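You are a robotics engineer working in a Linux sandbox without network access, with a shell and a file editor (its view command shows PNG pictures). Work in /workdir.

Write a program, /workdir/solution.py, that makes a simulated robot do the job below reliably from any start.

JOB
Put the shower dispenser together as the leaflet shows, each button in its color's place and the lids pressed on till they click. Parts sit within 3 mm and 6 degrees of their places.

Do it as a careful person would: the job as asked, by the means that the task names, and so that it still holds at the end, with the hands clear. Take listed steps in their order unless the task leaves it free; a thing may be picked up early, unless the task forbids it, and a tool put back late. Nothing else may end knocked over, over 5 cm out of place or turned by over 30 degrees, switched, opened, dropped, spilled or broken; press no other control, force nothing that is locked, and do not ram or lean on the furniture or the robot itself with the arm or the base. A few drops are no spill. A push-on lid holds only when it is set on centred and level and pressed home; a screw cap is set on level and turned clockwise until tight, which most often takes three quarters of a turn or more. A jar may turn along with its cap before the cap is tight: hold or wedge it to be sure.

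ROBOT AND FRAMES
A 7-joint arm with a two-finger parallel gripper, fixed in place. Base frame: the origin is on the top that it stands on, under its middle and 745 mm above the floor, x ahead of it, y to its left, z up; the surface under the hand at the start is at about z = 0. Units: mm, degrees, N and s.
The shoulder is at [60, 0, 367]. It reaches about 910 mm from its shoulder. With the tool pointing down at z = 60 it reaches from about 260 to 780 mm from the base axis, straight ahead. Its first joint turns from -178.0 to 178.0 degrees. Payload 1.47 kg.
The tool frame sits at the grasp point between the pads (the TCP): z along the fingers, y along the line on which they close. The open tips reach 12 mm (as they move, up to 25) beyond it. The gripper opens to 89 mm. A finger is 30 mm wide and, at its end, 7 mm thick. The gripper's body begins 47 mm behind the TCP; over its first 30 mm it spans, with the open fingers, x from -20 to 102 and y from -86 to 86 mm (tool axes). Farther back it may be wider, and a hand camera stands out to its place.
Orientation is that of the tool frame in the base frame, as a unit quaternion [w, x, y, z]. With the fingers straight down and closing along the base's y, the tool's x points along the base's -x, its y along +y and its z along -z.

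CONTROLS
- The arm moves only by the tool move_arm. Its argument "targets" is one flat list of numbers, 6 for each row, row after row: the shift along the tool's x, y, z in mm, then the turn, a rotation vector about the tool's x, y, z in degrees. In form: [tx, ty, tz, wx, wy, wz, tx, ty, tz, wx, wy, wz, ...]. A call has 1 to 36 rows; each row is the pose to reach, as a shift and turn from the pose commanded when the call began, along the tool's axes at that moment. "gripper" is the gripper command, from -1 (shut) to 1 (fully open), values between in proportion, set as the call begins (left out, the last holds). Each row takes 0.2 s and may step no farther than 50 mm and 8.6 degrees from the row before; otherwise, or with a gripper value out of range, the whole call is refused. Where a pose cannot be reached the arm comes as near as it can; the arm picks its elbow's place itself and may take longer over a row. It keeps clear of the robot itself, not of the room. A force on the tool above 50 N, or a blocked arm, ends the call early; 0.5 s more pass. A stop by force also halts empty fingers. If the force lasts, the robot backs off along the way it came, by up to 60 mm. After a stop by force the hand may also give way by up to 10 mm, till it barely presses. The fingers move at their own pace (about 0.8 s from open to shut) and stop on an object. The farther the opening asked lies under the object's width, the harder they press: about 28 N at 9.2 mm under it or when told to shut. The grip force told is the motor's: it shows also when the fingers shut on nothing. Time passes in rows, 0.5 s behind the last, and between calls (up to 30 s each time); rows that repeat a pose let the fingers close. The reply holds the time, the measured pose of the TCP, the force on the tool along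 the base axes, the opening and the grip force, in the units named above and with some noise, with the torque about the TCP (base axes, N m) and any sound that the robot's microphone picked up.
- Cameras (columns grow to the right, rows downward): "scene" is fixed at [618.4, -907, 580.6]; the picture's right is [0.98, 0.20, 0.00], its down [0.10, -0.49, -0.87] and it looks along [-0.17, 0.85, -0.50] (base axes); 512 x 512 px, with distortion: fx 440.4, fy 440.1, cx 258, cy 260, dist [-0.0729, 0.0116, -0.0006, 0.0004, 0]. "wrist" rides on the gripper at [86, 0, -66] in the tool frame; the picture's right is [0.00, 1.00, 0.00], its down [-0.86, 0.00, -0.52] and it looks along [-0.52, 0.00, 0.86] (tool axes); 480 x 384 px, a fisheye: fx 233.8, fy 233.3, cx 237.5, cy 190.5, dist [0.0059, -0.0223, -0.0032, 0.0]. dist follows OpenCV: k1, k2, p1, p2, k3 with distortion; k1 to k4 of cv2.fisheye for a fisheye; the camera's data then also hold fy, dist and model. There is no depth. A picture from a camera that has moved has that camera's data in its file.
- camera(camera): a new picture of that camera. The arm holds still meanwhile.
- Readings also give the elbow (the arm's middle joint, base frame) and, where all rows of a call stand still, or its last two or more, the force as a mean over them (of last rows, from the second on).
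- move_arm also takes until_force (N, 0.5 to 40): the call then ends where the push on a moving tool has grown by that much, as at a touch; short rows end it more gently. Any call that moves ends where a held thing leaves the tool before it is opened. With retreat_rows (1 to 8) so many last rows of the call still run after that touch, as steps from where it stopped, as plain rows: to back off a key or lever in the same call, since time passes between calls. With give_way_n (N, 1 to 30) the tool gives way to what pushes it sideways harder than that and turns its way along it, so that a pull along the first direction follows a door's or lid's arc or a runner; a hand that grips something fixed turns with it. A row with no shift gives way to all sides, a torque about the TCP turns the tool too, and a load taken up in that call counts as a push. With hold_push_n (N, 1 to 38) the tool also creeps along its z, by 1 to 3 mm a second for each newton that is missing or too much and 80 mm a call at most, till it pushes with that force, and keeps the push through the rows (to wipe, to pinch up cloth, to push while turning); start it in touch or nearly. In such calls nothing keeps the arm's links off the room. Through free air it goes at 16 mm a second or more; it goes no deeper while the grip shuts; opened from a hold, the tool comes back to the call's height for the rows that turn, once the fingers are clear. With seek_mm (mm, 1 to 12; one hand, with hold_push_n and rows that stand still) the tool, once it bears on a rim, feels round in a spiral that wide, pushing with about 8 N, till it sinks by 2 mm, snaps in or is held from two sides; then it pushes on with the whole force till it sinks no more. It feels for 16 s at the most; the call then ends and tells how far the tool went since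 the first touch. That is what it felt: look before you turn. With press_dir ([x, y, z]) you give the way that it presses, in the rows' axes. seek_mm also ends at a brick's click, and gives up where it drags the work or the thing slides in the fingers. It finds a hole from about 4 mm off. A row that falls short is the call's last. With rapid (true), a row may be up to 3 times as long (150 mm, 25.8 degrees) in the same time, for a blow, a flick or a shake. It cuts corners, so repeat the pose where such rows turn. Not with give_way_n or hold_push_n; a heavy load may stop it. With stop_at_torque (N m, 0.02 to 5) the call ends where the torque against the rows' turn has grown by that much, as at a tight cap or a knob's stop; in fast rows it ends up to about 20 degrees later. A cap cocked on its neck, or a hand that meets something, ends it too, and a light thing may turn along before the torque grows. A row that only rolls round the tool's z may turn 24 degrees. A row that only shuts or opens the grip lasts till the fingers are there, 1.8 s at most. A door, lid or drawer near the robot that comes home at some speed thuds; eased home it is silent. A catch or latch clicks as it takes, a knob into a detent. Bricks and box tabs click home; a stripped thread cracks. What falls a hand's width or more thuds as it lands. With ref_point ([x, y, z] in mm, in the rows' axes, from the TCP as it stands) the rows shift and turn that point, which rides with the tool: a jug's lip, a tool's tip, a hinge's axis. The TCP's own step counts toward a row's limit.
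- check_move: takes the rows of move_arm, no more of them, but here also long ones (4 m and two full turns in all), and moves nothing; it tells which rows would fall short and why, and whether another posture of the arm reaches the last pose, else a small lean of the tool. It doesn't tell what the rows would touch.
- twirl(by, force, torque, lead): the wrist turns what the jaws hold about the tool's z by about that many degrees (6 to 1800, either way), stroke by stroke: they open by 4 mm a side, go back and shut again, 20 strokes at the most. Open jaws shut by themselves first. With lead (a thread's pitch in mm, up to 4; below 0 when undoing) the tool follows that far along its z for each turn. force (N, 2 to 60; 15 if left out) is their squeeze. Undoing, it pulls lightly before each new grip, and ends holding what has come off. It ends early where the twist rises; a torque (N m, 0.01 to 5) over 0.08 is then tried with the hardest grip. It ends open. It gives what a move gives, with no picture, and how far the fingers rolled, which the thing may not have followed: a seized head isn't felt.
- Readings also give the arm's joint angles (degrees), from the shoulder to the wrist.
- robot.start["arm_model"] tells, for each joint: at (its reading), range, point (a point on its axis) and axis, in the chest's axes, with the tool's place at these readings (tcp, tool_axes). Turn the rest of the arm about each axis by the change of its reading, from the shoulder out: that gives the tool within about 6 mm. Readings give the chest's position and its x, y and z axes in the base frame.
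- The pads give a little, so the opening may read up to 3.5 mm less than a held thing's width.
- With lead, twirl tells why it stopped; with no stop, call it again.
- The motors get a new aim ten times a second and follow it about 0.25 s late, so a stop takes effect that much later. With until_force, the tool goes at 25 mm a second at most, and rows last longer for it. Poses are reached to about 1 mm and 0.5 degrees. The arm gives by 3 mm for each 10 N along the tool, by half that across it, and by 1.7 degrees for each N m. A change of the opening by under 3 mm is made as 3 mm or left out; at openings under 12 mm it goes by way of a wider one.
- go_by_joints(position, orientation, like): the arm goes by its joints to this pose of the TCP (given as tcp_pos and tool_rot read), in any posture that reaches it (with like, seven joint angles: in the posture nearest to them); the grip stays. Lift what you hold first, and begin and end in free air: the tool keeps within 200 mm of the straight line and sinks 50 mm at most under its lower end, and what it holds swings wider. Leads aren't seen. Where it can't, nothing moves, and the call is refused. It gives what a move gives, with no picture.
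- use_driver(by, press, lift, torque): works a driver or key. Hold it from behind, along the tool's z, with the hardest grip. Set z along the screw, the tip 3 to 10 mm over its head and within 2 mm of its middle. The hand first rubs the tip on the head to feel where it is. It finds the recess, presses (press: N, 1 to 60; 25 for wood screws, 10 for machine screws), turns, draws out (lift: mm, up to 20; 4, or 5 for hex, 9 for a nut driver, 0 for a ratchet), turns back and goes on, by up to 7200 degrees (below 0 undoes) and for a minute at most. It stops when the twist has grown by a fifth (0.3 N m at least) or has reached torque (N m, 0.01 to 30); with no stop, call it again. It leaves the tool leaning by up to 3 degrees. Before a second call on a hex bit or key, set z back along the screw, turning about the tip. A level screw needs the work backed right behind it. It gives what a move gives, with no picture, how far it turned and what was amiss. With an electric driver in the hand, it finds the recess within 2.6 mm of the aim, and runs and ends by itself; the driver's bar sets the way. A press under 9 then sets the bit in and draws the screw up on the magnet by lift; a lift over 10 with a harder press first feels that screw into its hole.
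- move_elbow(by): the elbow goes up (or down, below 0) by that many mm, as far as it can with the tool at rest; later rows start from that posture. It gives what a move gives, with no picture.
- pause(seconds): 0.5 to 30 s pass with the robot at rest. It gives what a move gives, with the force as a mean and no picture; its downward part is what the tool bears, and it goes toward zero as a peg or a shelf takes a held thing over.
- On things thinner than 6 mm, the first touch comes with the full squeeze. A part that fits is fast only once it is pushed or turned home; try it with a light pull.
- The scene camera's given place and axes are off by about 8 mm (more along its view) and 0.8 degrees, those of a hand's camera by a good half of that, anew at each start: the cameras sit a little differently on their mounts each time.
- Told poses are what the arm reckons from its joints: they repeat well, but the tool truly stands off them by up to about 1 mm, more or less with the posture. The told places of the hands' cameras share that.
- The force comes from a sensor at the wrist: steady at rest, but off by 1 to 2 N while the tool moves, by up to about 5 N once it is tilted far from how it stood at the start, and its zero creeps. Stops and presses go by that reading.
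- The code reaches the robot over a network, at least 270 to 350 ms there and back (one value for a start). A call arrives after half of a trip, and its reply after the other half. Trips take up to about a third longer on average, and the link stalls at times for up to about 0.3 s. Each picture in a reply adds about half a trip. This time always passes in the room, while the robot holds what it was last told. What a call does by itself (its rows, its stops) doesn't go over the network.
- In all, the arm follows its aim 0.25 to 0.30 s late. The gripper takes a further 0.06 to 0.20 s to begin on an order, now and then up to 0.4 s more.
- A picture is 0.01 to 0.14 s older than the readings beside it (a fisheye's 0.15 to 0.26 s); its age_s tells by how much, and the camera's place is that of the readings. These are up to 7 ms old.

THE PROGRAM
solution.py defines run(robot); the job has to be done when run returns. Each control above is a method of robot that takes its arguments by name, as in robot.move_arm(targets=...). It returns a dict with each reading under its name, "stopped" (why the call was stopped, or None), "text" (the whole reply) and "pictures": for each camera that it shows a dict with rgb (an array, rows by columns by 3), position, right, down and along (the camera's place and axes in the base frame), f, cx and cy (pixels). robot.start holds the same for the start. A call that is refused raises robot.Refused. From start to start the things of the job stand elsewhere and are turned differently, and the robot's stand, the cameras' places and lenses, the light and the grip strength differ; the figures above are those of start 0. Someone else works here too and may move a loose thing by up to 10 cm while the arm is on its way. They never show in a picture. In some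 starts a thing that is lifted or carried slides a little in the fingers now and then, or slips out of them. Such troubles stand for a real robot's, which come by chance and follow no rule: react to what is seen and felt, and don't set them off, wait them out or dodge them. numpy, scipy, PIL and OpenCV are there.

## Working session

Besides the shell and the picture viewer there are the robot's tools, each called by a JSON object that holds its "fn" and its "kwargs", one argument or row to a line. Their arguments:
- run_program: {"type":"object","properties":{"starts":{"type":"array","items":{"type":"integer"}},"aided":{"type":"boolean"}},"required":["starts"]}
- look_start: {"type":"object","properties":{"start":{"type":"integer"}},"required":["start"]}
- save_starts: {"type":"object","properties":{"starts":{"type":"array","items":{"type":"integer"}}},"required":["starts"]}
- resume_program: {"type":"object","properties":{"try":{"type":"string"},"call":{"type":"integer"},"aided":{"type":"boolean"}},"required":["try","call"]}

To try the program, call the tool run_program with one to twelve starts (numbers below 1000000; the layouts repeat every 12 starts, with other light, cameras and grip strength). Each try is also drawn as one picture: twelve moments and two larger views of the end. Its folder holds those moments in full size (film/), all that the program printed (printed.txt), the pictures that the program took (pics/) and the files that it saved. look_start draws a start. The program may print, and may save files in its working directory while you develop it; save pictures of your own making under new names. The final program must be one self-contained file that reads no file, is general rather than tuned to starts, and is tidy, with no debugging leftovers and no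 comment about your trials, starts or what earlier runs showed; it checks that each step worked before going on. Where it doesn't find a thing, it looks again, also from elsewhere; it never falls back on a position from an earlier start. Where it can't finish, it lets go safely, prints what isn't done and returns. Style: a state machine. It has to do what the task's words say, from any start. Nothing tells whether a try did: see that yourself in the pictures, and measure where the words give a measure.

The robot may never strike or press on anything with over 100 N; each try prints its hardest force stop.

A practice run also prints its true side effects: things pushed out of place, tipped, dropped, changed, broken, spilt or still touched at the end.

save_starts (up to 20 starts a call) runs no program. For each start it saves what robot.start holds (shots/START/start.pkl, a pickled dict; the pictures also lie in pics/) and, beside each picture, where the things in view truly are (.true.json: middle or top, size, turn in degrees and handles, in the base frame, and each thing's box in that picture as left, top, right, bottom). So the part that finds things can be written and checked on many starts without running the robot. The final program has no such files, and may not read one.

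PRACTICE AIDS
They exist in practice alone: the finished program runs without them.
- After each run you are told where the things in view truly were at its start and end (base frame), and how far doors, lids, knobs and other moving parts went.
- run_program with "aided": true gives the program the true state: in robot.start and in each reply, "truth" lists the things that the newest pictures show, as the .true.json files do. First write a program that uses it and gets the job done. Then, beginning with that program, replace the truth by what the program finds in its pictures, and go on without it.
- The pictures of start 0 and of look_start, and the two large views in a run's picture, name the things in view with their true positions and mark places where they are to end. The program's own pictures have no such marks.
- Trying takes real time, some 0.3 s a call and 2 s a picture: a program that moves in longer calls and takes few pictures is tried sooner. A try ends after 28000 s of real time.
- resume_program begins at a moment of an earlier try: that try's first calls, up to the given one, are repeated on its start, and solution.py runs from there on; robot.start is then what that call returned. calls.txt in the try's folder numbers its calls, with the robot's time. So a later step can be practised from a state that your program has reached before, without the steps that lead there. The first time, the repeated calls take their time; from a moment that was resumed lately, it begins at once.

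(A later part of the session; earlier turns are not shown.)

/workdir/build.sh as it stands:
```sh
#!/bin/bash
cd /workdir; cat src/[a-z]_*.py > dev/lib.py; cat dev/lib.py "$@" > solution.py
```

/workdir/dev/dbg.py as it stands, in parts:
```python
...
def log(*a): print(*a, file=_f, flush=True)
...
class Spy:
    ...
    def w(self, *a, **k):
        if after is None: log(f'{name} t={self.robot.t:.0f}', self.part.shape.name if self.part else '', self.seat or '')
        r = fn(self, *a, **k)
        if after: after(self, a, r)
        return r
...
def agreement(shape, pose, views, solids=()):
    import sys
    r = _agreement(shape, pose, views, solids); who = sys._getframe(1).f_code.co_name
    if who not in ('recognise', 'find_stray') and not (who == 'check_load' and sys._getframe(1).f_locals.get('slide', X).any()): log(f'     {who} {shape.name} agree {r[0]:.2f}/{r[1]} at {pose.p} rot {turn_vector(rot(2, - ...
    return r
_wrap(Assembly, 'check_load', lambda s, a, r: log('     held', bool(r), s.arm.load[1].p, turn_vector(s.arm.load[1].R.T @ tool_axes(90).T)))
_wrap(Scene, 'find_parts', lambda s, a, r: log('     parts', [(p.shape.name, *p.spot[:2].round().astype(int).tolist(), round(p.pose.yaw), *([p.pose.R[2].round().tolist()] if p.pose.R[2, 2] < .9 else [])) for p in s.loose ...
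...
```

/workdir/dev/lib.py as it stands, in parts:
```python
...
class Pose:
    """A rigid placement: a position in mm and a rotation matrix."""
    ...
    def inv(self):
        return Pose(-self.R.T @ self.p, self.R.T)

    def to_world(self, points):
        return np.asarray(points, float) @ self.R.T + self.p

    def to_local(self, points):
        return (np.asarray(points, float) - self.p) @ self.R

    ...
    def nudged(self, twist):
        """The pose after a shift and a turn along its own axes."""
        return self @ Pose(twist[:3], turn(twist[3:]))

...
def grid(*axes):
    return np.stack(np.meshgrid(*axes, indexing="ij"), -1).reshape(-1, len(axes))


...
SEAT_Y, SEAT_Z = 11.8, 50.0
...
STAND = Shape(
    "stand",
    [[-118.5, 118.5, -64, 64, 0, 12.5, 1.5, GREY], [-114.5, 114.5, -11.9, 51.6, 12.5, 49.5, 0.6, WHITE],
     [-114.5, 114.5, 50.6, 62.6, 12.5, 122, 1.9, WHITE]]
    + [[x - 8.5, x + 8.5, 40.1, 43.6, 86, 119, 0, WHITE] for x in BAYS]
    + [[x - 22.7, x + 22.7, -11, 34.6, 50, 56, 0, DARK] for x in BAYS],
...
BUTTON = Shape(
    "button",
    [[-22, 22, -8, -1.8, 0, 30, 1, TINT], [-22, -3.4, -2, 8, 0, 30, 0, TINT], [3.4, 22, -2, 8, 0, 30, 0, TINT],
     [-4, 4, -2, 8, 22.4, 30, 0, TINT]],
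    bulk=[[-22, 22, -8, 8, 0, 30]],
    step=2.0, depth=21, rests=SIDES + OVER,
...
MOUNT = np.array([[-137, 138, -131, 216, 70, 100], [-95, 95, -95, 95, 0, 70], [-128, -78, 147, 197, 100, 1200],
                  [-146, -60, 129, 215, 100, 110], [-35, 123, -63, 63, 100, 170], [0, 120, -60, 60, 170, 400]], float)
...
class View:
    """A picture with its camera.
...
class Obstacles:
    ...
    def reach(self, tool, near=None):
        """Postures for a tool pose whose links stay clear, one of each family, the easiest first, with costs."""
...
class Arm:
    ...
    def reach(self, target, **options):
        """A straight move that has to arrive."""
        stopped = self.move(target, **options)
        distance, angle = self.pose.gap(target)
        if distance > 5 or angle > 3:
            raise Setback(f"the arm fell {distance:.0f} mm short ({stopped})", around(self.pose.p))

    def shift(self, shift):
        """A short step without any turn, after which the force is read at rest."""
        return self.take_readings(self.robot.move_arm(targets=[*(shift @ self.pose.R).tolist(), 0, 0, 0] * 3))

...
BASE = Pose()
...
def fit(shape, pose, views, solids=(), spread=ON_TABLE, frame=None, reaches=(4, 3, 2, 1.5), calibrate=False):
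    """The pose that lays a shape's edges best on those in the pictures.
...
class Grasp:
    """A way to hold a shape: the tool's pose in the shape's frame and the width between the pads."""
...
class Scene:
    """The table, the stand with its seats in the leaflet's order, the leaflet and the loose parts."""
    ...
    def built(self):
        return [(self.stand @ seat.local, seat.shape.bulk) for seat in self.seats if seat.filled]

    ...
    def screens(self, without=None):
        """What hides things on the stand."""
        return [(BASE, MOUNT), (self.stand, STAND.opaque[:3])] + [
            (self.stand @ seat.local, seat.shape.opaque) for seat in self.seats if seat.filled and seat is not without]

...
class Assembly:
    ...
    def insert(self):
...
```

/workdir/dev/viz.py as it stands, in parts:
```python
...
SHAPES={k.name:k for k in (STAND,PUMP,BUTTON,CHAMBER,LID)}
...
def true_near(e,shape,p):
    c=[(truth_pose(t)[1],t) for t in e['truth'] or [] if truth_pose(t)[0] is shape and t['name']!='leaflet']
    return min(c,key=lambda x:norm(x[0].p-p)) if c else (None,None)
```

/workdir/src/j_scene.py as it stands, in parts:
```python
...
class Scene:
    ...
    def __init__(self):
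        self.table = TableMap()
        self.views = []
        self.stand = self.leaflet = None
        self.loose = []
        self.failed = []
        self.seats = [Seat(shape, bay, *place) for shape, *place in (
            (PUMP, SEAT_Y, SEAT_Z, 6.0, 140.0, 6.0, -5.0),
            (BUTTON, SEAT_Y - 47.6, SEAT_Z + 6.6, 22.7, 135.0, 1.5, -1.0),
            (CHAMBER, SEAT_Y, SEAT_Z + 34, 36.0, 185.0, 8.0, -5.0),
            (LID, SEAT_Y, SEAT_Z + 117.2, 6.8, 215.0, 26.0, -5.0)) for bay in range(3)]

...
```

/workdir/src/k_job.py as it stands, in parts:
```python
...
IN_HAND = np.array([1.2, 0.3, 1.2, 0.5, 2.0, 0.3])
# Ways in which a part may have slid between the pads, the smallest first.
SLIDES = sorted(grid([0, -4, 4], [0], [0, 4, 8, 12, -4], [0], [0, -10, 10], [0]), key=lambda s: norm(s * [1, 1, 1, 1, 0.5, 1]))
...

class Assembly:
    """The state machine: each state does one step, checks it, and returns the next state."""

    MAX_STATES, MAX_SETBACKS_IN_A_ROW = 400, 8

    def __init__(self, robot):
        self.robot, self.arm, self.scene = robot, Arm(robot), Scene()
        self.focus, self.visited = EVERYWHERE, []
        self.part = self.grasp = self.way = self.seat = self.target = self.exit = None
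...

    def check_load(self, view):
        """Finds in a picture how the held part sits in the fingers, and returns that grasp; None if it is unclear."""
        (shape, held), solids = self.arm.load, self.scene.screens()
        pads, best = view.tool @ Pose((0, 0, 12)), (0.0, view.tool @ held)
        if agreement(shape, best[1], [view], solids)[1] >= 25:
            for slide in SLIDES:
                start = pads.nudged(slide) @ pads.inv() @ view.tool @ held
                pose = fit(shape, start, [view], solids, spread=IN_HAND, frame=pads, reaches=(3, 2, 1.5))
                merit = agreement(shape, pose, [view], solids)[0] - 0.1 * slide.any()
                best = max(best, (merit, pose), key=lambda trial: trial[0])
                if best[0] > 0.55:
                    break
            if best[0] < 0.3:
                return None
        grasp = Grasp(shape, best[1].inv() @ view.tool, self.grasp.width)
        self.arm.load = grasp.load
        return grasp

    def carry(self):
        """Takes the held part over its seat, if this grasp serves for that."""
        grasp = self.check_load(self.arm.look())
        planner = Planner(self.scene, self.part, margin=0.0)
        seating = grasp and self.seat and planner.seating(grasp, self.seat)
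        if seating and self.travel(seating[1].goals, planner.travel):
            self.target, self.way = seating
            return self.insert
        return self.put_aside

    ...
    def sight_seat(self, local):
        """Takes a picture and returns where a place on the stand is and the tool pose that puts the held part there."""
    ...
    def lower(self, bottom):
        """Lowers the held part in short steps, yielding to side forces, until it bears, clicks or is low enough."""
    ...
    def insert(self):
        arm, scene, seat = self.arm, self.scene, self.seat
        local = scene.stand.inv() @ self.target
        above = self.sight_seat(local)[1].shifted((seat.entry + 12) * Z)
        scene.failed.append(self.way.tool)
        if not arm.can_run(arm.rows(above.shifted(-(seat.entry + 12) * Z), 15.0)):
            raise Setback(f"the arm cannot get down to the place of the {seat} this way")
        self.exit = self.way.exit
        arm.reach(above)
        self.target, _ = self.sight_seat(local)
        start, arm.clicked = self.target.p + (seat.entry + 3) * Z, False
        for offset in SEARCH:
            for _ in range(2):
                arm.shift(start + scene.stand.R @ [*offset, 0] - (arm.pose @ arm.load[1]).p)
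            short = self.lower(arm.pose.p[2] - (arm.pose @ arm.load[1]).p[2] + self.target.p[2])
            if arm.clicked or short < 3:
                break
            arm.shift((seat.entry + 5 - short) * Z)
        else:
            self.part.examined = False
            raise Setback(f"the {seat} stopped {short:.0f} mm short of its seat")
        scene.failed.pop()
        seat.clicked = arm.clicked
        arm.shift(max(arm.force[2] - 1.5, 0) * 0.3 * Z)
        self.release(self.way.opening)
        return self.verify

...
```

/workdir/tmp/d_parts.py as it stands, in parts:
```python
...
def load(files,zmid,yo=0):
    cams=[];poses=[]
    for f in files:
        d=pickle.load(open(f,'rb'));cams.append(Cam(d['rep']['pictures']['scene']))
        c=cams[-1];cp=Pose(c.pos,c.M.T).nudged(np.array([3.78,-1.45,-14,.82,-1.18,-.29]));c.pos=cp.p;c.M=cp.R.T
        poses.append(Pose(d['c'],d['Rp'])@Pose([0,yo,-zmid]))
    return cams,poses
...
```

```bash
cd /workdir && python3 - <<'E'
import re,glob,collections
tab=collections.defaultdict(list)
for f in sorted(glob.glob('/workdir/runs/025_*/log.txt')):
    L=open(f).read().split('\n'); cur=None
    for i,l in enumerate(L):
        if l.startswith('TRIAL'): cur=l.split()[2]; n=0
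        elif cur and 'move_arm' in l: n+=1
        elif cur and l.startswith(('verify','SETB')): tab[cur].append(n); cur=None
for k in tab: print(k,sorted(tab[k]))
E
sed -n '505,660p' runs/025_start15/log.txt | grep -v 'move_arm' | cut -c1-150; sed -n '520,545p' runs/025_start15/log.txt | grep move_arm | cut -c1-100
```

```text
1.2 [15, 17, 18, 18, 18, 18, 18, 18, 18, 18, 18, 18, 18, 18, 18, 18, 18, 18, 18, 18, 19, 19, 19, 19, 19, 19, 19, 19, 19, 19, 19, 19, 19, 20, 20, 20, 59]
0.0 [17, 17, 17, 17, 17, 18, 18, 18, 18, 18, 18, 19, 19, 19, 19, 19, 19, 19, 19, 19, 19, 20, 20, 20, 20, 20]
-1.2 [17, 17, 17, 17, 18, 18, 18, 19, 19, 19, 19, 19, 20, 20, 32, 41, 41, 41, 42, 42, 42, 43, 44, 44, 45, 45, 45, 46, 50, 81]
verify t=655 button middle button
   #369 look 68 ['verify', 'ver']
     seated button agree 0.82/85 at [330.4 -64.3  57.8] rot [0.1 0.2] yaw -57.7
RESULT [('pum', -0.7, -1.7, 70.6), ('pur', 0.2, -35.5, 72.8)]
   state 369
choose t=655 button middle button
   #370 657s go_by_joints  -> [333.  -63.3 166.2] F[-0.3 -0.5 -0.3] w59.9 
pick t=657 button middle button
   #372 look 69 ['pick', 'run']
     locate button agree 0.81/85 at [330.5 -64.1  57.8] rot [-0.1 -0.1] yaw -57.7
   #375 look 70 ['pick', 'run']
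     locate button agree 0.71/85 at [330.7 -64.   58. ] rot [0.5 0.1] yaw -57.8
carry t=670 button middle button
   #380 look 71 ['carry', 'run']
     check_load button agree 0.81/42 at [330.3 -64.2 136.1] rot [1.2 0.2] yaw -58.0
     held True [-4.3  0.  30.9] [-15.8  -0.    0. ]
   #381 672s go_by_joints  -> [333.4 -62.5 165.2] F[-0.4 -0.5 -0.6] w44.0 
TRIAL dy 1.2 stop 1.0
insert t=672 button middle button
   #382 look 72 ['sight_seat', 'insert']
     check_load button agree 0.85/41 at [329.5 -64.9 135.3] rot [1.3 0.2] yaw -57.3
     held True [-3.7  0.  30.1] [-16.9  -0.1   0. ]
     sight_seat stand agree 0.70/100 at [360.  -45.2   0.6] rot [0.3 0.1] yaw -57.3
   #385 look 73 ['sight_seat', 'insert']
     check_load button agree 0.84/41 at [328.6 -66.2  93.7] rot [-0.9 -0.1] yaw -57.5
     held True [-2.2  0.  29.4] [-15.8  -0.1   0. ]
     sight_seat stand agree 0.71/40 at [360.3 -45.2   0.7] rot [0.3 0.1] yaw -57.5
SETBACK the middle button stopped 25 mm short of its seat
recover t=767 button middle button
put_aside t=769 button middle button
   #445 777s go_by_joints  -> [ 340.1 -366.7  149. ] F[-0.4 -0.4 -0.2] w44.0 
set_down t=777 button middle button
   #446 look 74 ['set_down', 'run']
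     check_load button agree 0.91/41 at [ 339.7 -361.2  119.7] rot [1.  0.1] yaw 179.8
     held True [-3.4  0.  29.6] [-16.8  -0.1   0.1]
   state 451
choose t=787 button middle button
examine t=787 button middle button
   #452 791s go_by_joints  -> [ 396.  -361.4  157.9] F[-0.2 -0.4 -0.3] w59.9 
   #453 look 75 ['look_from', 'examine']
   #454 794s go_by_joints  -> [ 368.7 -378.3  221.4] F[ 0.1 -0.7 -0.3] w59.9 
   #455 795s go_by_joints  -> [ 340.7 -304.4  157.5] F[ 0.1 -0.4 -0.7] w59.9 
   #456 look 76 ['look_from', 'examine']
   state 456
choose t=795 button middle button
   #457 799s go_by_joints  -> [ 340.2 -361.5  152.6] F[-0.2 -0.2 -0.2] w59.9 
pick t=799 button middle button
   #459 look 77 ['pick', 'run']
     locate button agree 0.89/85 at [ 340.2 -361.2    0.3] rot [-0. -0.] yaw -180.0
   #462 look 78 ['pick', 'run']
     locate button agree 0.00/85 at [ 340.2 -361.2    0.3] rot [-0. -0.] yaw 180.0
SETBACK the button is not where it was seen
recover t=804 button middle button
   #465 look 79 ['recover', 'run']
survey t=809 button middle button
   #466 812s go_by_joints  -> [ 324.4 -321.7  221.3] F[-0.3 -0.4 -0.3] w88.8 
   #467 814s go_by_joints  -> [ 350.4 -289.5  367.9] F[-0.1 -0.2 -0.2] w88.8 
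   #468 look 80 ['look_from', 'overview']
   #469 817s go_by_joints  -> [ 245.6 -311.7  236.2] F[ 0.   0.1 -0.2] w88.8 
   #470 819s go_by_joints  -> [ 415.9 -204.9  367.7] F[-0.2 -0.1 -0.1] w88.8 
   #471 look 81 ['look_from', 'overview']
find_parts t=819 button middle button
     parts [('chamber', 799, -299, 128), ('lid', 612, -473, 59), ('chamber', 527, 114, -17), ('chamber', 588, -165, 134), ('lid', 675, -228, 44), ('bu
   state 471
choose t=819 button middle button
examine t=819 button middle button
   #472 825s go_by_joints  -> [ 458.8 -403.8  157.5] F[-0.5 -0.5 -0.1] w88.8 
   #473 look 82 ['look_from', 'examine']
   #371 659s move_arm {'gripper': 0.34983127109111356} -> [333.5 -62.4 166.3] F[-0.5 -0.6 -0.5] w59.
   #374 662s move_arm  -> [333.1 -62.3 124.7] F[-0.5 -0.7 -0.4] w59.9 
   #376 663s move_arm  -> [334.7 -61.2 117.9] F[-0.4 -0.6 -0.5] w59.9 
   #377 666s move_arm {'until_force': 7} -> [333.4 -61.7  89.7] F[-0.6 -0.8 -0.7] w59.9 
   #378 668s move_arm {'gripper': -1.0} -> [333.4 -61.7  89.7] F[-0.7 -0.7 -0.7] w44.0 
   #379 670s move_arm  -> [333.4 -62.2 167.2] F[-0.6 -0.7 -0.8] w44.0 
```

```bash
cd /workdir && python3 dev/ins.py 025_start15 button 1500 | grep -B1 'SETBACK' | cut -c1-1500;  python3 dev/ins.py 025_start19 button 1300 | grep -B1 'stopped' | cut -c1-1300; sed -n '955,975p' runs/025_start19/log.txt | grep -v move_arm | cut -c1-120
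```

```text
     #384 z0=122.7 0 #386 z0=111.8 0 (1.5,-0.1,0.0 F-1,1,-1) (0.8,-0.8,-1.9 F-0,-1,1) (1.3,-0.1,1.8 F-1,1,-1) (0.4,-2.4,-0.6 F-1,1,-1) (0.4,-3.8,0.4 F-1,1,-1) (0.4,-3.3,-1.5 F-0,1,-1) (0.4,-3.6,-2.7 F-0,1,-1) (0.4,-3.5,-3.7 F-0,1,-1) (0.4,-3.5,-5.6 F-0,2,-1) (0.3,-3.3,-6.8 F-1,2,-1) (0.5,-3.4,-7.8 F-0,2,-1) (1.2,-3.9,-9.9 F-0,2,-1) (0.9,-3.9,-13.7 F-0,2,-1) (1.2,-3.6,-17.0 F-1,0,3) (0.3,-4.8,0.5 F-0,2,-1) (1.3,-0.1,0.5 F-0,-3,1) (0.5,0.2,0.1 F1,-4,2) (0.1,-0.3,-1.1 F-0,-5,4) (-0.0,0.4,1.0 F-0,-3,0) (-1.6,-0.9,-0.1 F-0,1,-1) (-1.5,-2.3,-0.4 F-1,1,-1) (-1.1,-2.0,-1.3 F0,1,-0) (-0.7,-2.4,-2.8 F1,-1,2) (-1.0,-2.5,1.0 F-0,1,-1) (2.8,-1.8,0.1 F-1,1,-1) (2.2,-2.5,-0.2 F-1,1,-1) (2.2,-2.2,-1.4 F-1,1,-0) (2.2,-2.5,-3.8 F-1,2,-1) (2.3,-2.3,-4.6 F-1,2,-1) (2.0,-2.4,-6.0 F-1,1,-1) (2.2,-2.3,-6.9 F-1,1,-1) (2.1,-2.1,-9.6 F-1,2,-1) (2.0,-2.4,-12.9 F-1,1,-1) (2.1,-2.4,-16.9 F-1,2,-1) (2.1,-2.3,-21.0 F-1,1,-1) (1.9,-2.4,-21.9 F-1,1,-0) (1.9,-2.6,-22.8 F-2,-1,4) (2.0,-2.4,0.7 F-0,2,-0) (0.3,-4.9,0.2 F-1,2,-0) (1.2,-4.2,-1.1 F-1,1,-1) (1.1,-4.5,-2.2 F-1,2,-1) (0.8,-4.4,-3.2 F-1,2,-1) (1.0,-4.6,-4.6 F-1,2,-1) (0.4,-4.9,-6.9 F-1,2,-1) (0.5,-4.8,-7.9 F-1,2,-1) (0.6,-4.8,-8.9 F-1,2,-1) (1.1,-4.2,-13.3 F-1,2,-1) (1.2,-3.9,-15.7 F-2,0,5) (1.2,-4.2,0.3 F-1,2,-1) (-1.6,-0.1,-0.1 F1,-0,1) (-1.6,0.1,0.0 F0,-1,1) (-1.5,0.0,-0.3 F-0,-3,6) (-1.5,0.0,-0.1 F0,-2,1) (1.0,-0.1,-0.2 F-2,-2,1) (2.7,0.2,-0.1 F-2,-3,1) (2.8,-0.1,-0.5 F-1,-4,4) (2.7,0.0,0.0 F-1,-2,0)
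SETBACK the middle button stopped 25 mm short of its seat
     #650 z0=123.6 0 #652 z0=115.3 0 0 -1 -2 -4 -6 -7 -9 -13 -17 (-0.5,-0.7,-20.2 F1,-1,3) 1 1 0 -2 -4 -5 -6 -8 -12 (-0.5,-2.2,-16.1 F0,1,-0) (-0.6,-2.7,-17.7 F3,-1,5) 0 -0 1 -1 -2 (-0.8,1.8,-4.3 F-0,-1,1) (-0.7,1.5,-4.7 F0,-2,2) 1 -0 0 -1 -2 (-2.2,-0.4,-3.5 F1,-1,1) (-1.5,-0.8,-5.3 F1,-1,1) -7 -8 -13 (-1.1,-1.2,-16.6 F1,-1,1) (-1.0,-0.9,-17.3 F1,-0,1) (-0.9,-1.0,-17.8 F3,-1,4) 0 0 -0 -1 -3 -4 -6 -7 -9 (1.6,-0.5,-13.0 F-1,-0,-0) -17 (1.1,-1.2,-19.0 F0,-0,3) 0 -0 0 -2 -2 -4 -6 -7 -9 -13 -17 (-0.6,-2.7,-18.1 F2,-1,6) -1 0 0 -1 (-2.4,2.2,-2.6 F0,-1,1) (-2.5,1.6,-3.6 F1,-2,3) 1 0 0 -1 -2 -4 (1.7,1.1,-5.0 F-1,-2,2) 1
SETBACK the middle button stopped 21 mm short of its seat
```

```bash
cd /workdir && cat > dev/t25.py <<'E'
import sys; sys.path.insert(0,'/workdir/dev')
from viz import *
import lib, os
f='/workdir/tmp/ins25.pkl'
if not os.path.exists(f):
    D=[]
    for run in sorted(glob.glob('/workdir/runs/025_*'))+sorted(glob.glob('/workdir/runs/022_*')):
        L=pickle.load(open(run+'/log.pkl','rb')); n=0
        for i,e in enumerate(L[:-2]):
            if e['where'][0]=='carry' and L[i+1]['where'][0]=='sight_seat' and L[i+2]['where'][0]=='sight_seat':
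                n+=1
                if '022_' in run and n>7: break
                D.append((run[14:],i,L[i:i+3]))
    pickle.dump(D,open(f,'wb'))
D=pickle.load(open(f,'rb'))
V={'nom':None,'1.2/1.2':(1.2,1.2,2),'.6/.6':(.6,.6,1),'.3/.3':(.3,.3,1),'.6/.2':(.6,.2,1),'.2/.2':(.2,.2,.5)}
res={}
for run,i,(c,h,e) in D:
    sh=SHAPES[c['load'][0]]; held=Pose(*c['load'][1]); v=View(e['pic'],e['opening'],e['mount'])
    sc=Scene(); sc.stand=Pose(*e['stand'])
    for s,fl in zip(sc.seats,e['filled']): s.filled=fl
    T,t=true_near(e,sh,(v.tool@held).p); ST,_=true_near(e,STAND,sc.stand.p)
    if T is None or ST is None: continue
    # truth: centre of the box
    tc=np.array(t['centre']); mid={'pump':[0,-14,21],'button':[0,0,15],'chamber':[0,5,45],'lid':[0,0,10.7]}[sh.name]
    st=fit(STAND,sc.stand,[v],[(BASE,MOUNT),*sc.built(),(v.tool@held,sh.bulk)],spread=np.array([2,2,.4,.1,.1,.6]))
    pads=v.tool@Pose((0,0,12))
    for k,sp in V.items():
        P=v.tool@held if sp is None else fit(sh,v.tool@held,[v],sc.screens(),spread=np.array([sp[0],.3,sp[1],.5,sp[2],.3]),frame=pads,reaches=(3,2,1.5))
        for sn,S in (('near',st),('calib',sc.stand)):
            err=(tc-ST.p)@sc.stand.R-S.to_local(P.to_world(mid))
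            res.setdefault((sh.name,sn,k),[]).append((run,err))
for k,v in res.items():
    E=np.array([e for _,e in v]); runs=sorted({r for r,_ in v}); M=np.array([np.mean([e for r,e in v if r==q],0) for q in runs])
    print(k,len(E),'mean',M.mean(0),'sd',E.std(0),'max',np.abs(E-M.mean(0)).max(0))
E
export OMP_NUM_THREADS=1; python3 dev/t25.py | sort | grep -v chamber
```

```text
('button', 'calib', '.2/.2') 117 mean [-0.04  0.09 -0.15] sd [0.62 0.87 0.98] max [2.57 2.76 3.94]
('button', 'calib', '.3/.3') 117 mean [-0.03  0.08 -0.19] sd [0.62 0.87 0.95] max [2.56 2.48 3.92]
('button', 'calib', '.6/.2') 117 mean [-0.04  0.03 -0.07] sd [0.62 0.94 1.04] max [2.57 2.76 4.  ]
('button', 'calib', '.6/.6') 117 mean [-0.04  0.05 -0.2 ] sd [0.62 0.86 0.95] max [2.56 2.41 4.15]
('button', 'calib', '1.2/1.2') 117 mean [-0.04 -0.02 -0.11] sd [0.62 0.83 0.97] max [2.54 2.17 4.52]
('button', 'calib', 'nom') 117 mean [-0.05  0.12 -0.08] sd [0.62 0.88 1.02] max [2.46 2.95 4.01]
('button', 'near', '.2/.2') 117 mean [-0.42 -0.24  0.08] sd [0.49 0.84 0.98] max [2.3  2.34 4.03]
('button', 'near', '.3/.3') 117 mean [-0.41 -0.25  0.04] sd [0.49 0.82 0.95] max [2.3 2.3 4. ]
('button', 'near', '.6/.2') 117 mean [-0.42 -0.3   0.16] sd [0.49 0.86 1.04] max [2.31 2.11 4.09]
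('button', 'near', '.6/.6') 117 mean [-0.42 -0.28  0.03] sd [0.49 0.79 0.94] max [2.3  2.2  4.23]
('button', 'near', '1.2/1.2') 117 mean [-0.42 -0.36  0.13] sd [0.49 0.77 0.96] max [2.28 1.92 4.6 ]
('button', 'near', 'nom') 117 mean [-0.43 -0.21  0.15] sd [0.49 0.9  1.02] max [2.2  2.43 4.09]
('pump', 'calib', '.2/.2') 37 mean [ 0.08 -0.12 -0.43] sd [0.73 0.76 1.06] max [1.69 1.9  4.61]
('pump', 'calib', '.3/.3') 37 mean [ 0.08 -0.07 -0.46] sd [0.72 0.76 1.02] max [1.64 1.9  4.48]
('pump', 'calib', '.6/.2') 37 mean [ 0.07 -0.04 -0.45] sd [0.71 0.81 1.04] max [1.62 1.64 4.52]
('pump', 'calib', '.6/.6') 37 mean [ 0.08 -0.01 -0.47] sd [0.71 0.76 0.9 ] max [1.62 1.76 4.33]
('pump', 'calib', '1.2/1.2') 37 mean [ 0.08  0.03 -0.53] sd [0.71 0.76 0.85] max [1.6  1.83 3.75]
('pump', 'calib', 'nom') 37 mean [-0.04 -0.11 -0.4 ] sd [0.65 0.82 1.08] max [1.75 2.08 4.67]
('pump', 'near', '.2/.2') 37 mean [-0.19 -0.03 -0.41] sd [0.53 0.83 1.08] max [1.65 1.86 4.57]
('pump', 'near', '.3/.3') 37 mean [-0.2   0.02 -0.43] sd [0.53 0.79 1.05] max [1.66 1.88 4.44]
('pump', 'near', '.6/.2') 37 mean [-0.2   0.05 -0.43] sd [0.53 0.79 1.05] max [1.67 1.98 4.48]
('pump', 'near', '.6/.6') 37 mean [-0.2   0.07 -0.45] sd [0.53 0.73 0.91] max [1.66 1.88 4.3 ]
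('pump', 'near', '1.2/1.2') 37 mean [-0.19  0.12 -0.5 ] sd [0.53 0.69 0.85] max [1.66 1.89 3.72]
('pump', 'near', 'nom') 37 mean [-0.31 -0.03 -0.37] sd [0.51 0.9  1.09] max [1.34 1.94 4.63]
```

```bash
cd /workdir && cat >> dev/t25.py <<'E'
print()
for name in ('button','pump'):
    A=res[(name,'near','nom')]; B=res[(name,'near','1.2/1.2')]; idx=[(run,i) for run,i,(c,h,e) in D if c['load'][0]==name]
    for (run,a),(_,b),ix in zip(A,B,idx):
        if abs(a[2])>2 or abs(a[1])>2: print('OUT',name,run,ix,a,b)
E
export OMP_NUM_THREADS=1; python3 dev/t25.py | grep OUT
```

```text
OUT button 025_start14 ('025_start14', 131) [-0.19 -2.11  1.45] [-0.18 -2.01  1.45]
OUT button 025_start18 ('025_start18', 53) [-0.33 -1.25 -3.55] [-0.31 -0.54 -3.16]
OUT button 025_start18 ('025_start18', 83) [-0.48 -2.03 -0.04] [-0.41 -1.26 -0.35]
OUT button 025_start18 ('025_start18', 137) [-0.53 -1.29 -3.94] [-0.46 -1.53 -4.48]
OUT button 025_start19 ('025_start19', 98) [-0.98  0.84 -2.05] [-0.97  0.55 -1.69]
OUT button 025_start19 ('025_start19', 130) [-0.2  -2.64  1.38] [-0.22 -2.28  1.4 ]
OUT button 022_start12 ('022_start12', 49) [-1.16  0.61 -2.5 ] [-1.17  0.78 -0.71]
OUT button 022_start13 ('022_start13', 56) [-1.49  2.14 -0.75] [-1.47  1.22 -0.66]
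OUT pump 025_start12 ('025_start12', 17) [-0.87  0.42 -2.29] [-0.83  0.4  -1.43]
OUT pump 025_start18 ('025_start18', 27) [-0.27 -1.29 -2.35] [-0.22 -1.04 -0.31]
OUT pump 022_start12 ('022_start12', 21) [-1.    0.06 -5.01] [-0.97 -0.08 -4.22]
```

```bash
cd /workdir && python3 - <<'E'
def sub(f,a,b,n=1):
    s=open(f).read(); assert a in s,(f,a); open(f,'w').write(s.replace(a,b,n))
def between(f,a,b,new):
    s=open(f).read(); i=s.index(a); j=s.index(b,i); open(f,'w').write(s[:i]+new+s[j:])
f='src/k_job.py'
between(f,"# Ways in which a part may have slid","class Assembly",'''# Ways in which a part may have slid between the pads.
SLIDES = np.vstack([grid([0], [0], [2.5, 5, 7.5, 10, 13], [0], [0], [0]),
                    grid([-4, 0, 4], [0], [0, 4, 8, -4], [0], [-10, 0, 10], [0])])
# Offsets on the stand at which a part is tried, one after another, until it goes in.
SEARCH = [(0, 0), (0, 1.6), (0, -1.6), (-2, 0), (2, 0), (0, -3.2), (0, 3.2)]


''')
between(f,'    def check_load','    def carry','''    def check_load(self, view):
        """Finds in a picture how the held part sits in the fingers, and returns that grasp; None if it is unclear."""
        (shape, held), solids = self.grasp.load, self.scene.screens()
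        pads = view.tool @ Pose((0, 0, 12))

        def trial(slide):
            start = pads.nudged(slide) @ pads.inv() @ view.tool @ held
            pose = fit(shape, start, [view], solids, spread=IN_HAND, frame=pads, reaches=(3, 2, 1.5))
            share, count = agreement(shape, pose, [view], solids)
            return share, count, Grasp(shape, pose.inv() @ view.tool, self.grasp.width)

        share, count, grasp = trial(np.zeros(6))
        if count < 25:
            grasp = self.grasp
        else:
            slid_share, _, slid = max(map(trial, SLIDES), key=lambda result: result[0])
            if max(share, slid_share - 0.1) < 0.3:
                return None
            if slid_share > share + 0.1:
                self.grasp = grasp = slid
        self.arm.load = grasp.load
        return grasp

''')
between(f,"        self.exit = self.way.exit\n        arm.reach(above)","        else:\n            self.part.examined",'''        self.exit, arm.clicked = self.way.exit, False
        for offset in SEARCH:
            arm.reach(above)
            target = self.sight_seat(local)[0]
            for _ in range(2):
                arm.shift(target.to_world([0, 0, seat.entry + 3]) + scene.stand.R @ [*offset, 0] - (arm.pose @ arm.load[1]).p)
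            short = self.lower(arm.pose.p[2] - (arm.pose @ arm.load[1]).p[2] + target.p[2])
            if arm.clicked or short < 3:
                break
            arm.shift((seat.entry + 5 - short) * Z)
''')
sub('src/j_scene.py',"(BUTTON, SEAT_Y - 47.6, SEAT_Z + 6.6, 22.7, 135.0, 1.5, -1.0)","(BUTTON, SEAT_Y - 46.7, SEAT_Z + 6.6, 22.7, 135.0, 1.5, -0.5)")
sub('dev/dbg.py',"if who not in ('recognise', 'find_stray') and not (who == 'check_load' and sys._getframe(1).f_locals.get('slide', X).any()):","if who not in ('recognise', 'find_stray') and not (who == 'trial' and sys._getframe(1).f_locals['slide'].any()):")
sub('dev/dbg.py',"log('     held', bool(r),","log('     held', bool(r), 'SLID' * (r is s.grasp),")
E
./build.sh dev/dbg.py
```

```text
(no output)
```

{"fn": "run_program", "kwargs": {
  "starts": [12,13,16,20,21,22],
  "aided": true
}}

```text
start 12: the program ran to its end; ended at 1129 s after 631 calls; force stops 0; side effects: none; picture: runs/026_start12/film.png
truly, at the start (base frame, mm): dispenser stand middle [370.0, -154.0, 61.0], turned -135.0 degrees; pump middle [166.0, 87.0, 21.0], turned 149.0 degrees; orange button middle [184.0, 224.0, 15.0], turned -41.0 degrees; soap chamber middle [575.0, -181.0, 45.0], turned -52.0 degrees; pump middle [489.0, 175.0, 21.0], turned -90.0 degrees; purple button middle [541.0, -54.0, 15.0], turned -73.0 degrees; soap chamber middle [375.0, 34.0, 45.0], turned 143.0 degrees; pump middle [106.0, 272.0, 21.0], turned 122.0 degrees; green button middle [472.0, 70.0, 15.0], turned -26.0 degrees; soap chamber middle [782.0, -226.0, 45.0], turned 35.0 degrees; chamber lid middle [596.0, -329.0, 11.0], turned 35.0 degrees; chamber lid middle [757.0, -58.0, 11.0], turned 113.0 degrees; chamber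 lid middle [462.0, -289.0, 11.0], turned 172.0 degrees
truly, at the end (base frame, mm): dispenser stand middle [370.0, -154.0, 61.0], turned -135.0 degrees; pump middle [424.0, -97.0, 71.0], turned -135.0 degrees; orange button middle [401.0, -73.0, 72.0], turned -135.0 degrees; soap chamber middle [327.0, -220.0, 129.0], turned -135.0 degrees; pump middle [369.0, -152.0, 71.0], turned -135.0 degrees; purple button middle [345.0, -129.0, 72.0], turned -135.0 degrees; soap chamber middle [438.0, -111.0, 129.0], turned -135.0 degrees; pump middle [314.0, -207.0, 71.0], turned -135.0 degrees; green button middle [290.0, -184.0, 72.0], turned -135.0 degrees; soap chamber middle [382.0, -166.0, 129.0], turned -135.0 degrees; chamber lid middle [379.0, -162.0, 178.0], turned 135.0 degrees; chamber lid middle [324.0, -217.0, 178.0], turned 135.0 degrees; chamber lid middle [435.0, -107.0, 178.0], turned -135.0 degrees
Setback: the right chamber does not show in its place.
Setback: the middle chamber does not show in its place.
The dispenser is put together.

start 13: the program ran to its end; ended at 1092 s after 628 calls; force stops 0; side effects: none; picture: runs/026_start13/film.png
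truly, at the start (base frame, mm): dispenser stand middle [351.0, 242.0, 61.0], turned 3.0 degrees; pump middle [376.0, 81.0, 21.0], turned 63.0 degrees; orange button middle [-25.0, 270.0, 15.0], turned 147.0 degrees; soap chamber middle [502.0, 438.0, 45.0], turned -139.0 degrees; pump middle [275.0, 375.0, 21.0], turned 68.0 degrees; purple button middle [-44.0, 391.0, 15.0], turned 151.0 degrees; soap chamber middle [716.0, 312.0, 45.0], turned -109.0 degrees; pump middle [91.0, 237.0, 21.0], turned 63.0 degrees; green button middle [38.0, 381.0, 15.0], turned -24.0 degrees; soap chamber middle [829.0, 157.0, 45.0], turned -127.0 degrees; chamber lid middle [572.0, 342.0, 11.0], turned -37.0 degrees; chamber lid middle [390.0, 410.0, 11.0], turned -142.0 degrees; chamber lid middle [494.0, 88.0, 11.0], turned -162.0 degrees
truly, at the end (base frame, mm): dispenser stand middle [351.0, 242.0, 61.0], turned 3.0 degrees; pump middle [351.0, 241.0, 71.0], turned 3.0 degrees; orange button middle [275.0, 203.0, 72.0], turned 3.0 degrees; soap chamber middle [350.0, 259.0, 129.0], turned 3.0 degrees; pump middle [429.0, 244.0, 71.0], turned 3.0 degrees; purple button middle [354.0, 207.0, 72.0], turned 3.0 degrees; soap chamber middle [428.0, 263.0, 129.0], turned 3.0 degrees; pump middle [273.0, 236.0, 71.0], turned 3.0 degrees; green button middle [431.0, 211.0, 72.0], turned 3.0 degrees; soap chamber middle [273.0, 255.0, 129.0], turned 4.0 degrees; chamber lid middle [429.0, 258.0, 178.0], turned 93.0 degrees; chamber lid middle [351.0, 254.0, 178.0], turned 3.0 degrees; chamber lid middle [273.0, 250.0, 178.0], turned 93.0 degrees
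Setback: the chamber is not where it was seen.
The dispenser is put together.

start 16: the program ran to its end; ended at 1650 s after 1069 calls; force stops 0; side effects: none; picture: runs/026_start16/film.png
truly, at the start (base frame, mm): dispenser stand middle [456.0, 61.0, 61.0], turned 45.0 degrees; pump middle [249.0, 5.0, 21.0], turned -67.0 degrees; orange button middle [138.0, 368.0, 15.0], turned -26.0 degrees; soap chamber middle [577.0, -32.0, 45.0], turned 75.0 degrees; pump middle [278.0, -88.0, 21.0], turned -40.0 degrees; purple button middle [242.0, 291.0, 15.0], turned 152.0 degrees; soap chamber middle [715.0, -128.0, 45.0], turned -66.0 degrees; pump middle [329.0, 146.0, 21.0], turned 73.0 degrees; green button middle [80.0, 421.0, 15.0], turned -80.0 degrees; soap chamber middle [477.0, -174.0, 45.0], turned -4.0 degrees; chamber lid middle [382.0, -309.0, 11.0], turned -37.0 degrees; chamber lid middle [470.0, -401.0, 11.0], turned -19.0 degrees; chamber lid middle [751.0, -267.0, 11.0], turned 30.0 degrees; leaflet middle [335.0, 419.0, 133.0], turned -44.0 degrees
truly, at the end (base frame, mm): dispenser stand middle [456.0, 61.0, 61.0], turned 45.0 degrees; pump middle [402.0, 4.0, 71.0], turned 45.0 degrees; orange button middle [426.0, -20.0, 72.0], turned 45.0 degrees; soap chamber middle [500.0, 128.0, 129.0], turned 45.0 degrees; pump middle [458.0, 59.0, 71.0], turned 45.0 degrees; purple button middle [481.0, 35.0, 72.0], turned 45.0 degrees; soap chamber middle [445.0, 73.0, 129.0], turned 45.0 degrees; pump middle [513.0, 114.0, 71.0], turned 45.0 degrees; green button middle [536.0, 90.0, 72.0], turned 45.0 degrees; soap chamber middle [389.0, 18.0, 129.0], turned 45.0 degrees; chamber lid middle [504.0, 124.0, 178.0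], turned -45.0 degrees; chamber lid middle [393.0, 14.0, 178.0], turned 45.0 degrees; chamber lid middle [448.0, 69.0, 178.0], turned -45.0 degrees; leaflet middle [335.0, 419.0, 133.0], turned -44.0 degrees
Setback: the pump is not where it was seen.
Setback: the pump is not where it was seen.
Setback: the middle button stopped 20 mm short of its seat.
Setback: the middle button does not show in its place.
Setback: the right button does not show in its place.
The dispenser is put together.

start 20: the program ran to its end; ended at 1033 s after 602 calls; force stops 0; side effects: none; picture: runs/026_start20/film.png
truly, at the start (base frame, mm): dispenser stand middle [226.0, -195.0, 61.0], turned -87.0 degrees; pump middle [355.0, 52.0, 21.0], turned 33.0 degrees; orange button middle [367.0, -48.0, 15.0], turned -141.0 degrees; soap chamber middle [464.0, -504.0, 45.0], turned -111.0 degrees; pump middle [363.0, -163.0, 21.0], turned 177.0 degrees; purple button middle [193.0, 189.0, 15.0], turned -12.0 degrees; soap chamber middle [375.0, -312.0, 45.0], turned -172.0 degrees; pump middle [379.0, 249.0, 21.0], turned 176.0 degrees; green button middle [244.0, 97.0, 15.0], turned 58.0 degrees; soap chamber middle [359.0, -404.0, 45.0], turned -137.0 degrees; chamber lid middle [184.0, -434.0, 11.0], turned 134.0 degrees; chamber lid middle [218.0, -693.0, 11.0], turned -39.0 degrees; chamber lid middle [148.0, -588.0, 11.0], turned -171.0 degrees; leaflet middle [525.0, 70.0, 133.0], turned -89.0 degrees
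truly, at the end (base frame, mm): dispenser stand middle [226.0, -195.0, 61.0], turned -87.0 degrees; pump middle [224.0, -195.0, 71.0], turned -87.0 degrees; orange button middle [187.0, -119.0, 72.0], turned -87.0 degrees; soap chamber middle [239.0, -116.0, 129.0], turned -87.0 degrees; pump middle [228.0, -273.0, 71.0], turned -87.0 degrees; purple button middle [191.0, -196.0, 72.0], turned -87.0 degrees; soap chamber middle [247.0, -272.0, 129.0], turned -86.0 degrees; pump middle [221.0, -117.0, 71.0], turned -87.0 degrees; green button middle [195.0, -275.0, 72.0], turned -87.0 degrees; soap chamber middle [243.0, -194.0, 129.0], turned -87.0 degrees; chamber lid middle [242.0, -273.0, 178.0], turned 3.0 degrees; chamber lid middle [238.0, -194.0, 178.0], turned -87.0 degrees; chamber lid middle [234.0, -116.0, 178.0], turned 93.0 degrees
The dispenser is put together.

start 21: the program ran to its end; ended at 1811 s after 677 calls; force stops 0; side effects: none; picture: runs/026_start21/film.png
truly, at the start (base frame, mm): dispenser stand middle [338.0, 213.0, 61.0], turned -86.0 degrees; pump middle [159.0, 208.0, 21.0], turned 11.0 degrees; soap chamber middle [540.0, 50.0, 45.0], turned -144.0 degrees; pump middle [45.0, 277.0, 21.0], turned 176.0 degrees; purple button middle [144.0, 287.0, 15.0], turned -11.0 degrees; soap chamber middle [575.0, 458.0, 45.0], turned -94.0 degrees; pump middle [-79.0, 288.0, 21.0], turned 171.0 degrees; green button middle [196.0, 370.0, 15.0], turned 79.0 degrees; soap chamber middle [534.0, 300.0, 45.0], turned -53.0 degrees; chamber lid middle [374.0, 414.0, 11.0], turned -8.0 degrees; chamber lid middle [718.0, 281.0, 11.0], turned -10.0 degrees; chamber lid middle [798.0, 388.0, 11.0], turned -35.0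 degrees
truly, at the end (base frame, mm): dispenser stand middle [338.0, 213.0, 61.0], turned -86.0 degrees; pump middle [330.0, 291.0, 71.0], turned -86.0 degrees; orange button middle [297.0, 289.0, 72.0], turned -85.0 degrees; soap chamber middle [540.0, 50.0, 45.0], turned -144.0 degrees; pump middle [337.0, 213.0, 71.0], turned -85.0 degrees; purple button middle [304.0, 210.0, 73.0], turned -86.0 degrees; soap chamber middle [575.0, 458.0, 45.0], turned -94.0 degrees; pump middle [343.0, 135.0, 71.0], turned -85.0 degrees; green button middle [301.0, 132.0, 27.0], turned -83.0 degrees; soap chamber middle [534.0, 300.0, 45.0], turned -53.0 degrees; chamber lid middle [374.0, 414.0, 11.0], turned -8.0 degrees; chamber lid middle [718.0, 281.0, 11.0], turned -10.0 degrees; chamber lid middle [798.0, 388.0, 11.0], turned -35.0 degrees; leaflet middle [91.0, 534.0, 133.0], turned 1.0 degrees
Setback: the button slipped out of the fingers.
Setback: the right button does not show in its place.
Setback: no button was found within reach.
Setback: no button was found within reach.
Setback: no button was found within reach.
Setback: no button was found within reach.
Setback: no button was found within reach.
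CAPPED

start 22: the program ran to its end; ended at 1801 s after 1067 calls; force stops 0; side effects: soap chamber2 is still touched; picture: runs/026_start22/film.png
truly, at the start (base frame, mm): dispenser stand middle [284.0, 245.0, 61.0], turned 2.0 degrees; pump middle [-112.0, 392.0, 21.0], turned -119.0 degrees; orange button middle [-99.0, 265.0, 15.0], turned -64.0 degrees; soap chamber middle [285.0, 408.0, 45.0], turned 151.0 degrees; purple button middle [340.0, 106.0, 15.0], turned 118.0 degrees; soap chamber middle [497.0, 280.0, 45.0], turned -154.0 degrees; pump middle [32.0, 295.0, 21.0], turned 55.0 degrees; green button middle [-161.0, 180.0, 15.0], turned 66.0 degrees; soap chamber middle [583.0, 251.0, 45.0], turned 10.0 degrees; chamber lid middle [551.0, 460.0, 11.0], turned -75.0 degrees; chamber lid middle [736.0, 289.0, 11.0], turned 155.0 degrees; chamber lid middle [449.0, 447.0, 11.0], turned 108.0 degrees
truly, at the end (base frame, mm): dispenser stand middle [284.0, 245.0, 61.0], turned 2.0 degrees; pump middle [284.0, 244.0, 71.0], turned 1.0 degrees; orange button middle [207.0, 208.0, 72.0], turned 2.0 degrees; soap chamber middle [284.0, 262.0, 129.0], turned 2.0 degrees; pump middle [363.0, 235.0, 70.0], turned 2.0 degrees; purple button middle [284.0, 210.0, 72.0], turned 1.0 degrees; soap chamber middle [206.0, 260.0, 129.0], turned 2.0 degrees; pump middle [206.0, 242.0, 71.0], turned 2.0 degrees; green button middle [364.0, 207.0, 51.0], turned 2.0 degrees; soap chamber middle [362.0, 265.0, 147.0], turned 2.0 degrees; chamber lid middle [551.0, 460.0, 11.0], turned -75.0 degrees; chamber lid middle [449.0, 447.0, 11.0], turned 108.0 degrees
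Setback: the right chamber stopped 37 mm short of its seat.
Setback: the right chamber stopped 38 mm short of its seat.
Setback: the right chamber stopped 38 mm short of its seat.
Setback: the right chamber stopped 14 mm short of its seat.
CAPPED
```

```bash
cd /workdir && cat > dev/rep.py <<'E'
import re,sys,glob
for f in sorted(sum([glob.glob(f'/workdir/runs/{a}*/log.txt') for a in sys.argv[1:]],[])):
    L=open(f).read().split('\n'); out=[]; st=''; n=0
    for i,l in enumerate(L):
        if l and l[0]!=' ' and not l.startswith('SETB'): st=l.split()[0]
        if l.startswith('insert'): n=0
        if st=='insert' and 'sight_seat stand' in l: n+=1
        if st=='verify' and 'seated' in l: w=l.split(); out.append(f"{w[1][0]}{float(w[3].split('/')[0])*100:.0f}"+('' if n==2 else f'x{n-1}'))
        if 'SLID' in l and (not out or out[-1][0]!='S'): out.append(f'S@{i}')
        if l.startswith(('straighten','press','set_down')): out.append(f'{l.split()[0]}@{i}')
        if l.startswith('SETBACK'): out.append(f"[{l[8:].replace('the ','')[:34]}@{i}]")
        if l.startswith('     review'): out.append(f'<{l[12:90].strip()}>')
        if 'Traceback' in l: out.append(f'CRASH@{i}')
    print(f[14:-8],' '.join(out))
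E
python3 dev/rep.py 026
```

```text
026_start12 set_down@63 p60 p75 set_down@214 p69 S@306 b89 b85 b91 c56 c38 [right chamber does not show in its@599] <xxxxxxx.x... []> c43 [middle chamber does not show in it@699] <xxxxxxxxx... []> S@758 l77 S@825 l55 press@867 l74 l83 <xxxxxxxxxxxx []>
026_start13 p64 p82 set_down@188 p63 b82 b95 b94 [chamber is not where it was seen@462] <xxxxxx...... []> c51 c67 c62 l83 l84 set_down@845 l88x2 <xxxxxxxxxxxx []>
026_start16 [pump is not where it was seen@57] <............ []> p79 [pump is not where it was seen@170] <..x......... []> p71 p74 S@370 [middle button stopped 20 mm short @479] set_down@485 b2x5 [middle button does not show in its@626] <xxx......... [('middle button', 0.6, 4.9, -17.4, 43.9, -1.2, -0.3)]> straighten@666 b72x5 b96 b5 [right button does not show in its @806] <xxxxx....... [('right button', 0.4, 3.4, -16.9, 38.2, 0.8, -0.1)]> straighten@845 b64 c52 c48 c49 l77x7 set_down@1240 l77x7 l91x7 <xxxxxxxxxxxx []>
026_start20 p77 p75 p68 b91 b93 b88 c45 c47 c61 l83 l82 l84 <xxxxxxxxxxxx []>
026_start21 set_down@67 p65 p60 p75 b84 [button slipped out of fingers@342] <xxx.x....... []> S@413 b23x3 [right button does not show in its @473] <xxx.x....... []> <xxx.x....... []> [no button was found within reach@568] <xxx.x....... []> b94 [no button was found within reach@699] <xxxxx....... []> [no button was found within reach@776] <xxxxx....... []> [no button was found within reach@849] <xxxxx....... []> [no button was found within reach@938] <xxxxx....... []>
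026_start22 p70 p70 p80 b87 set_down@331 b90 set_down@441 b51 [right chamber stopped 37 mm short @689] set_down@694 c63 [right chamber stopped 38 mm short @942] set_down@951 [right chamber stopped 38 mm short @1127] set_down@1132 c48 [right chamber stopped 14 mm short @1383] set_down@1393
```

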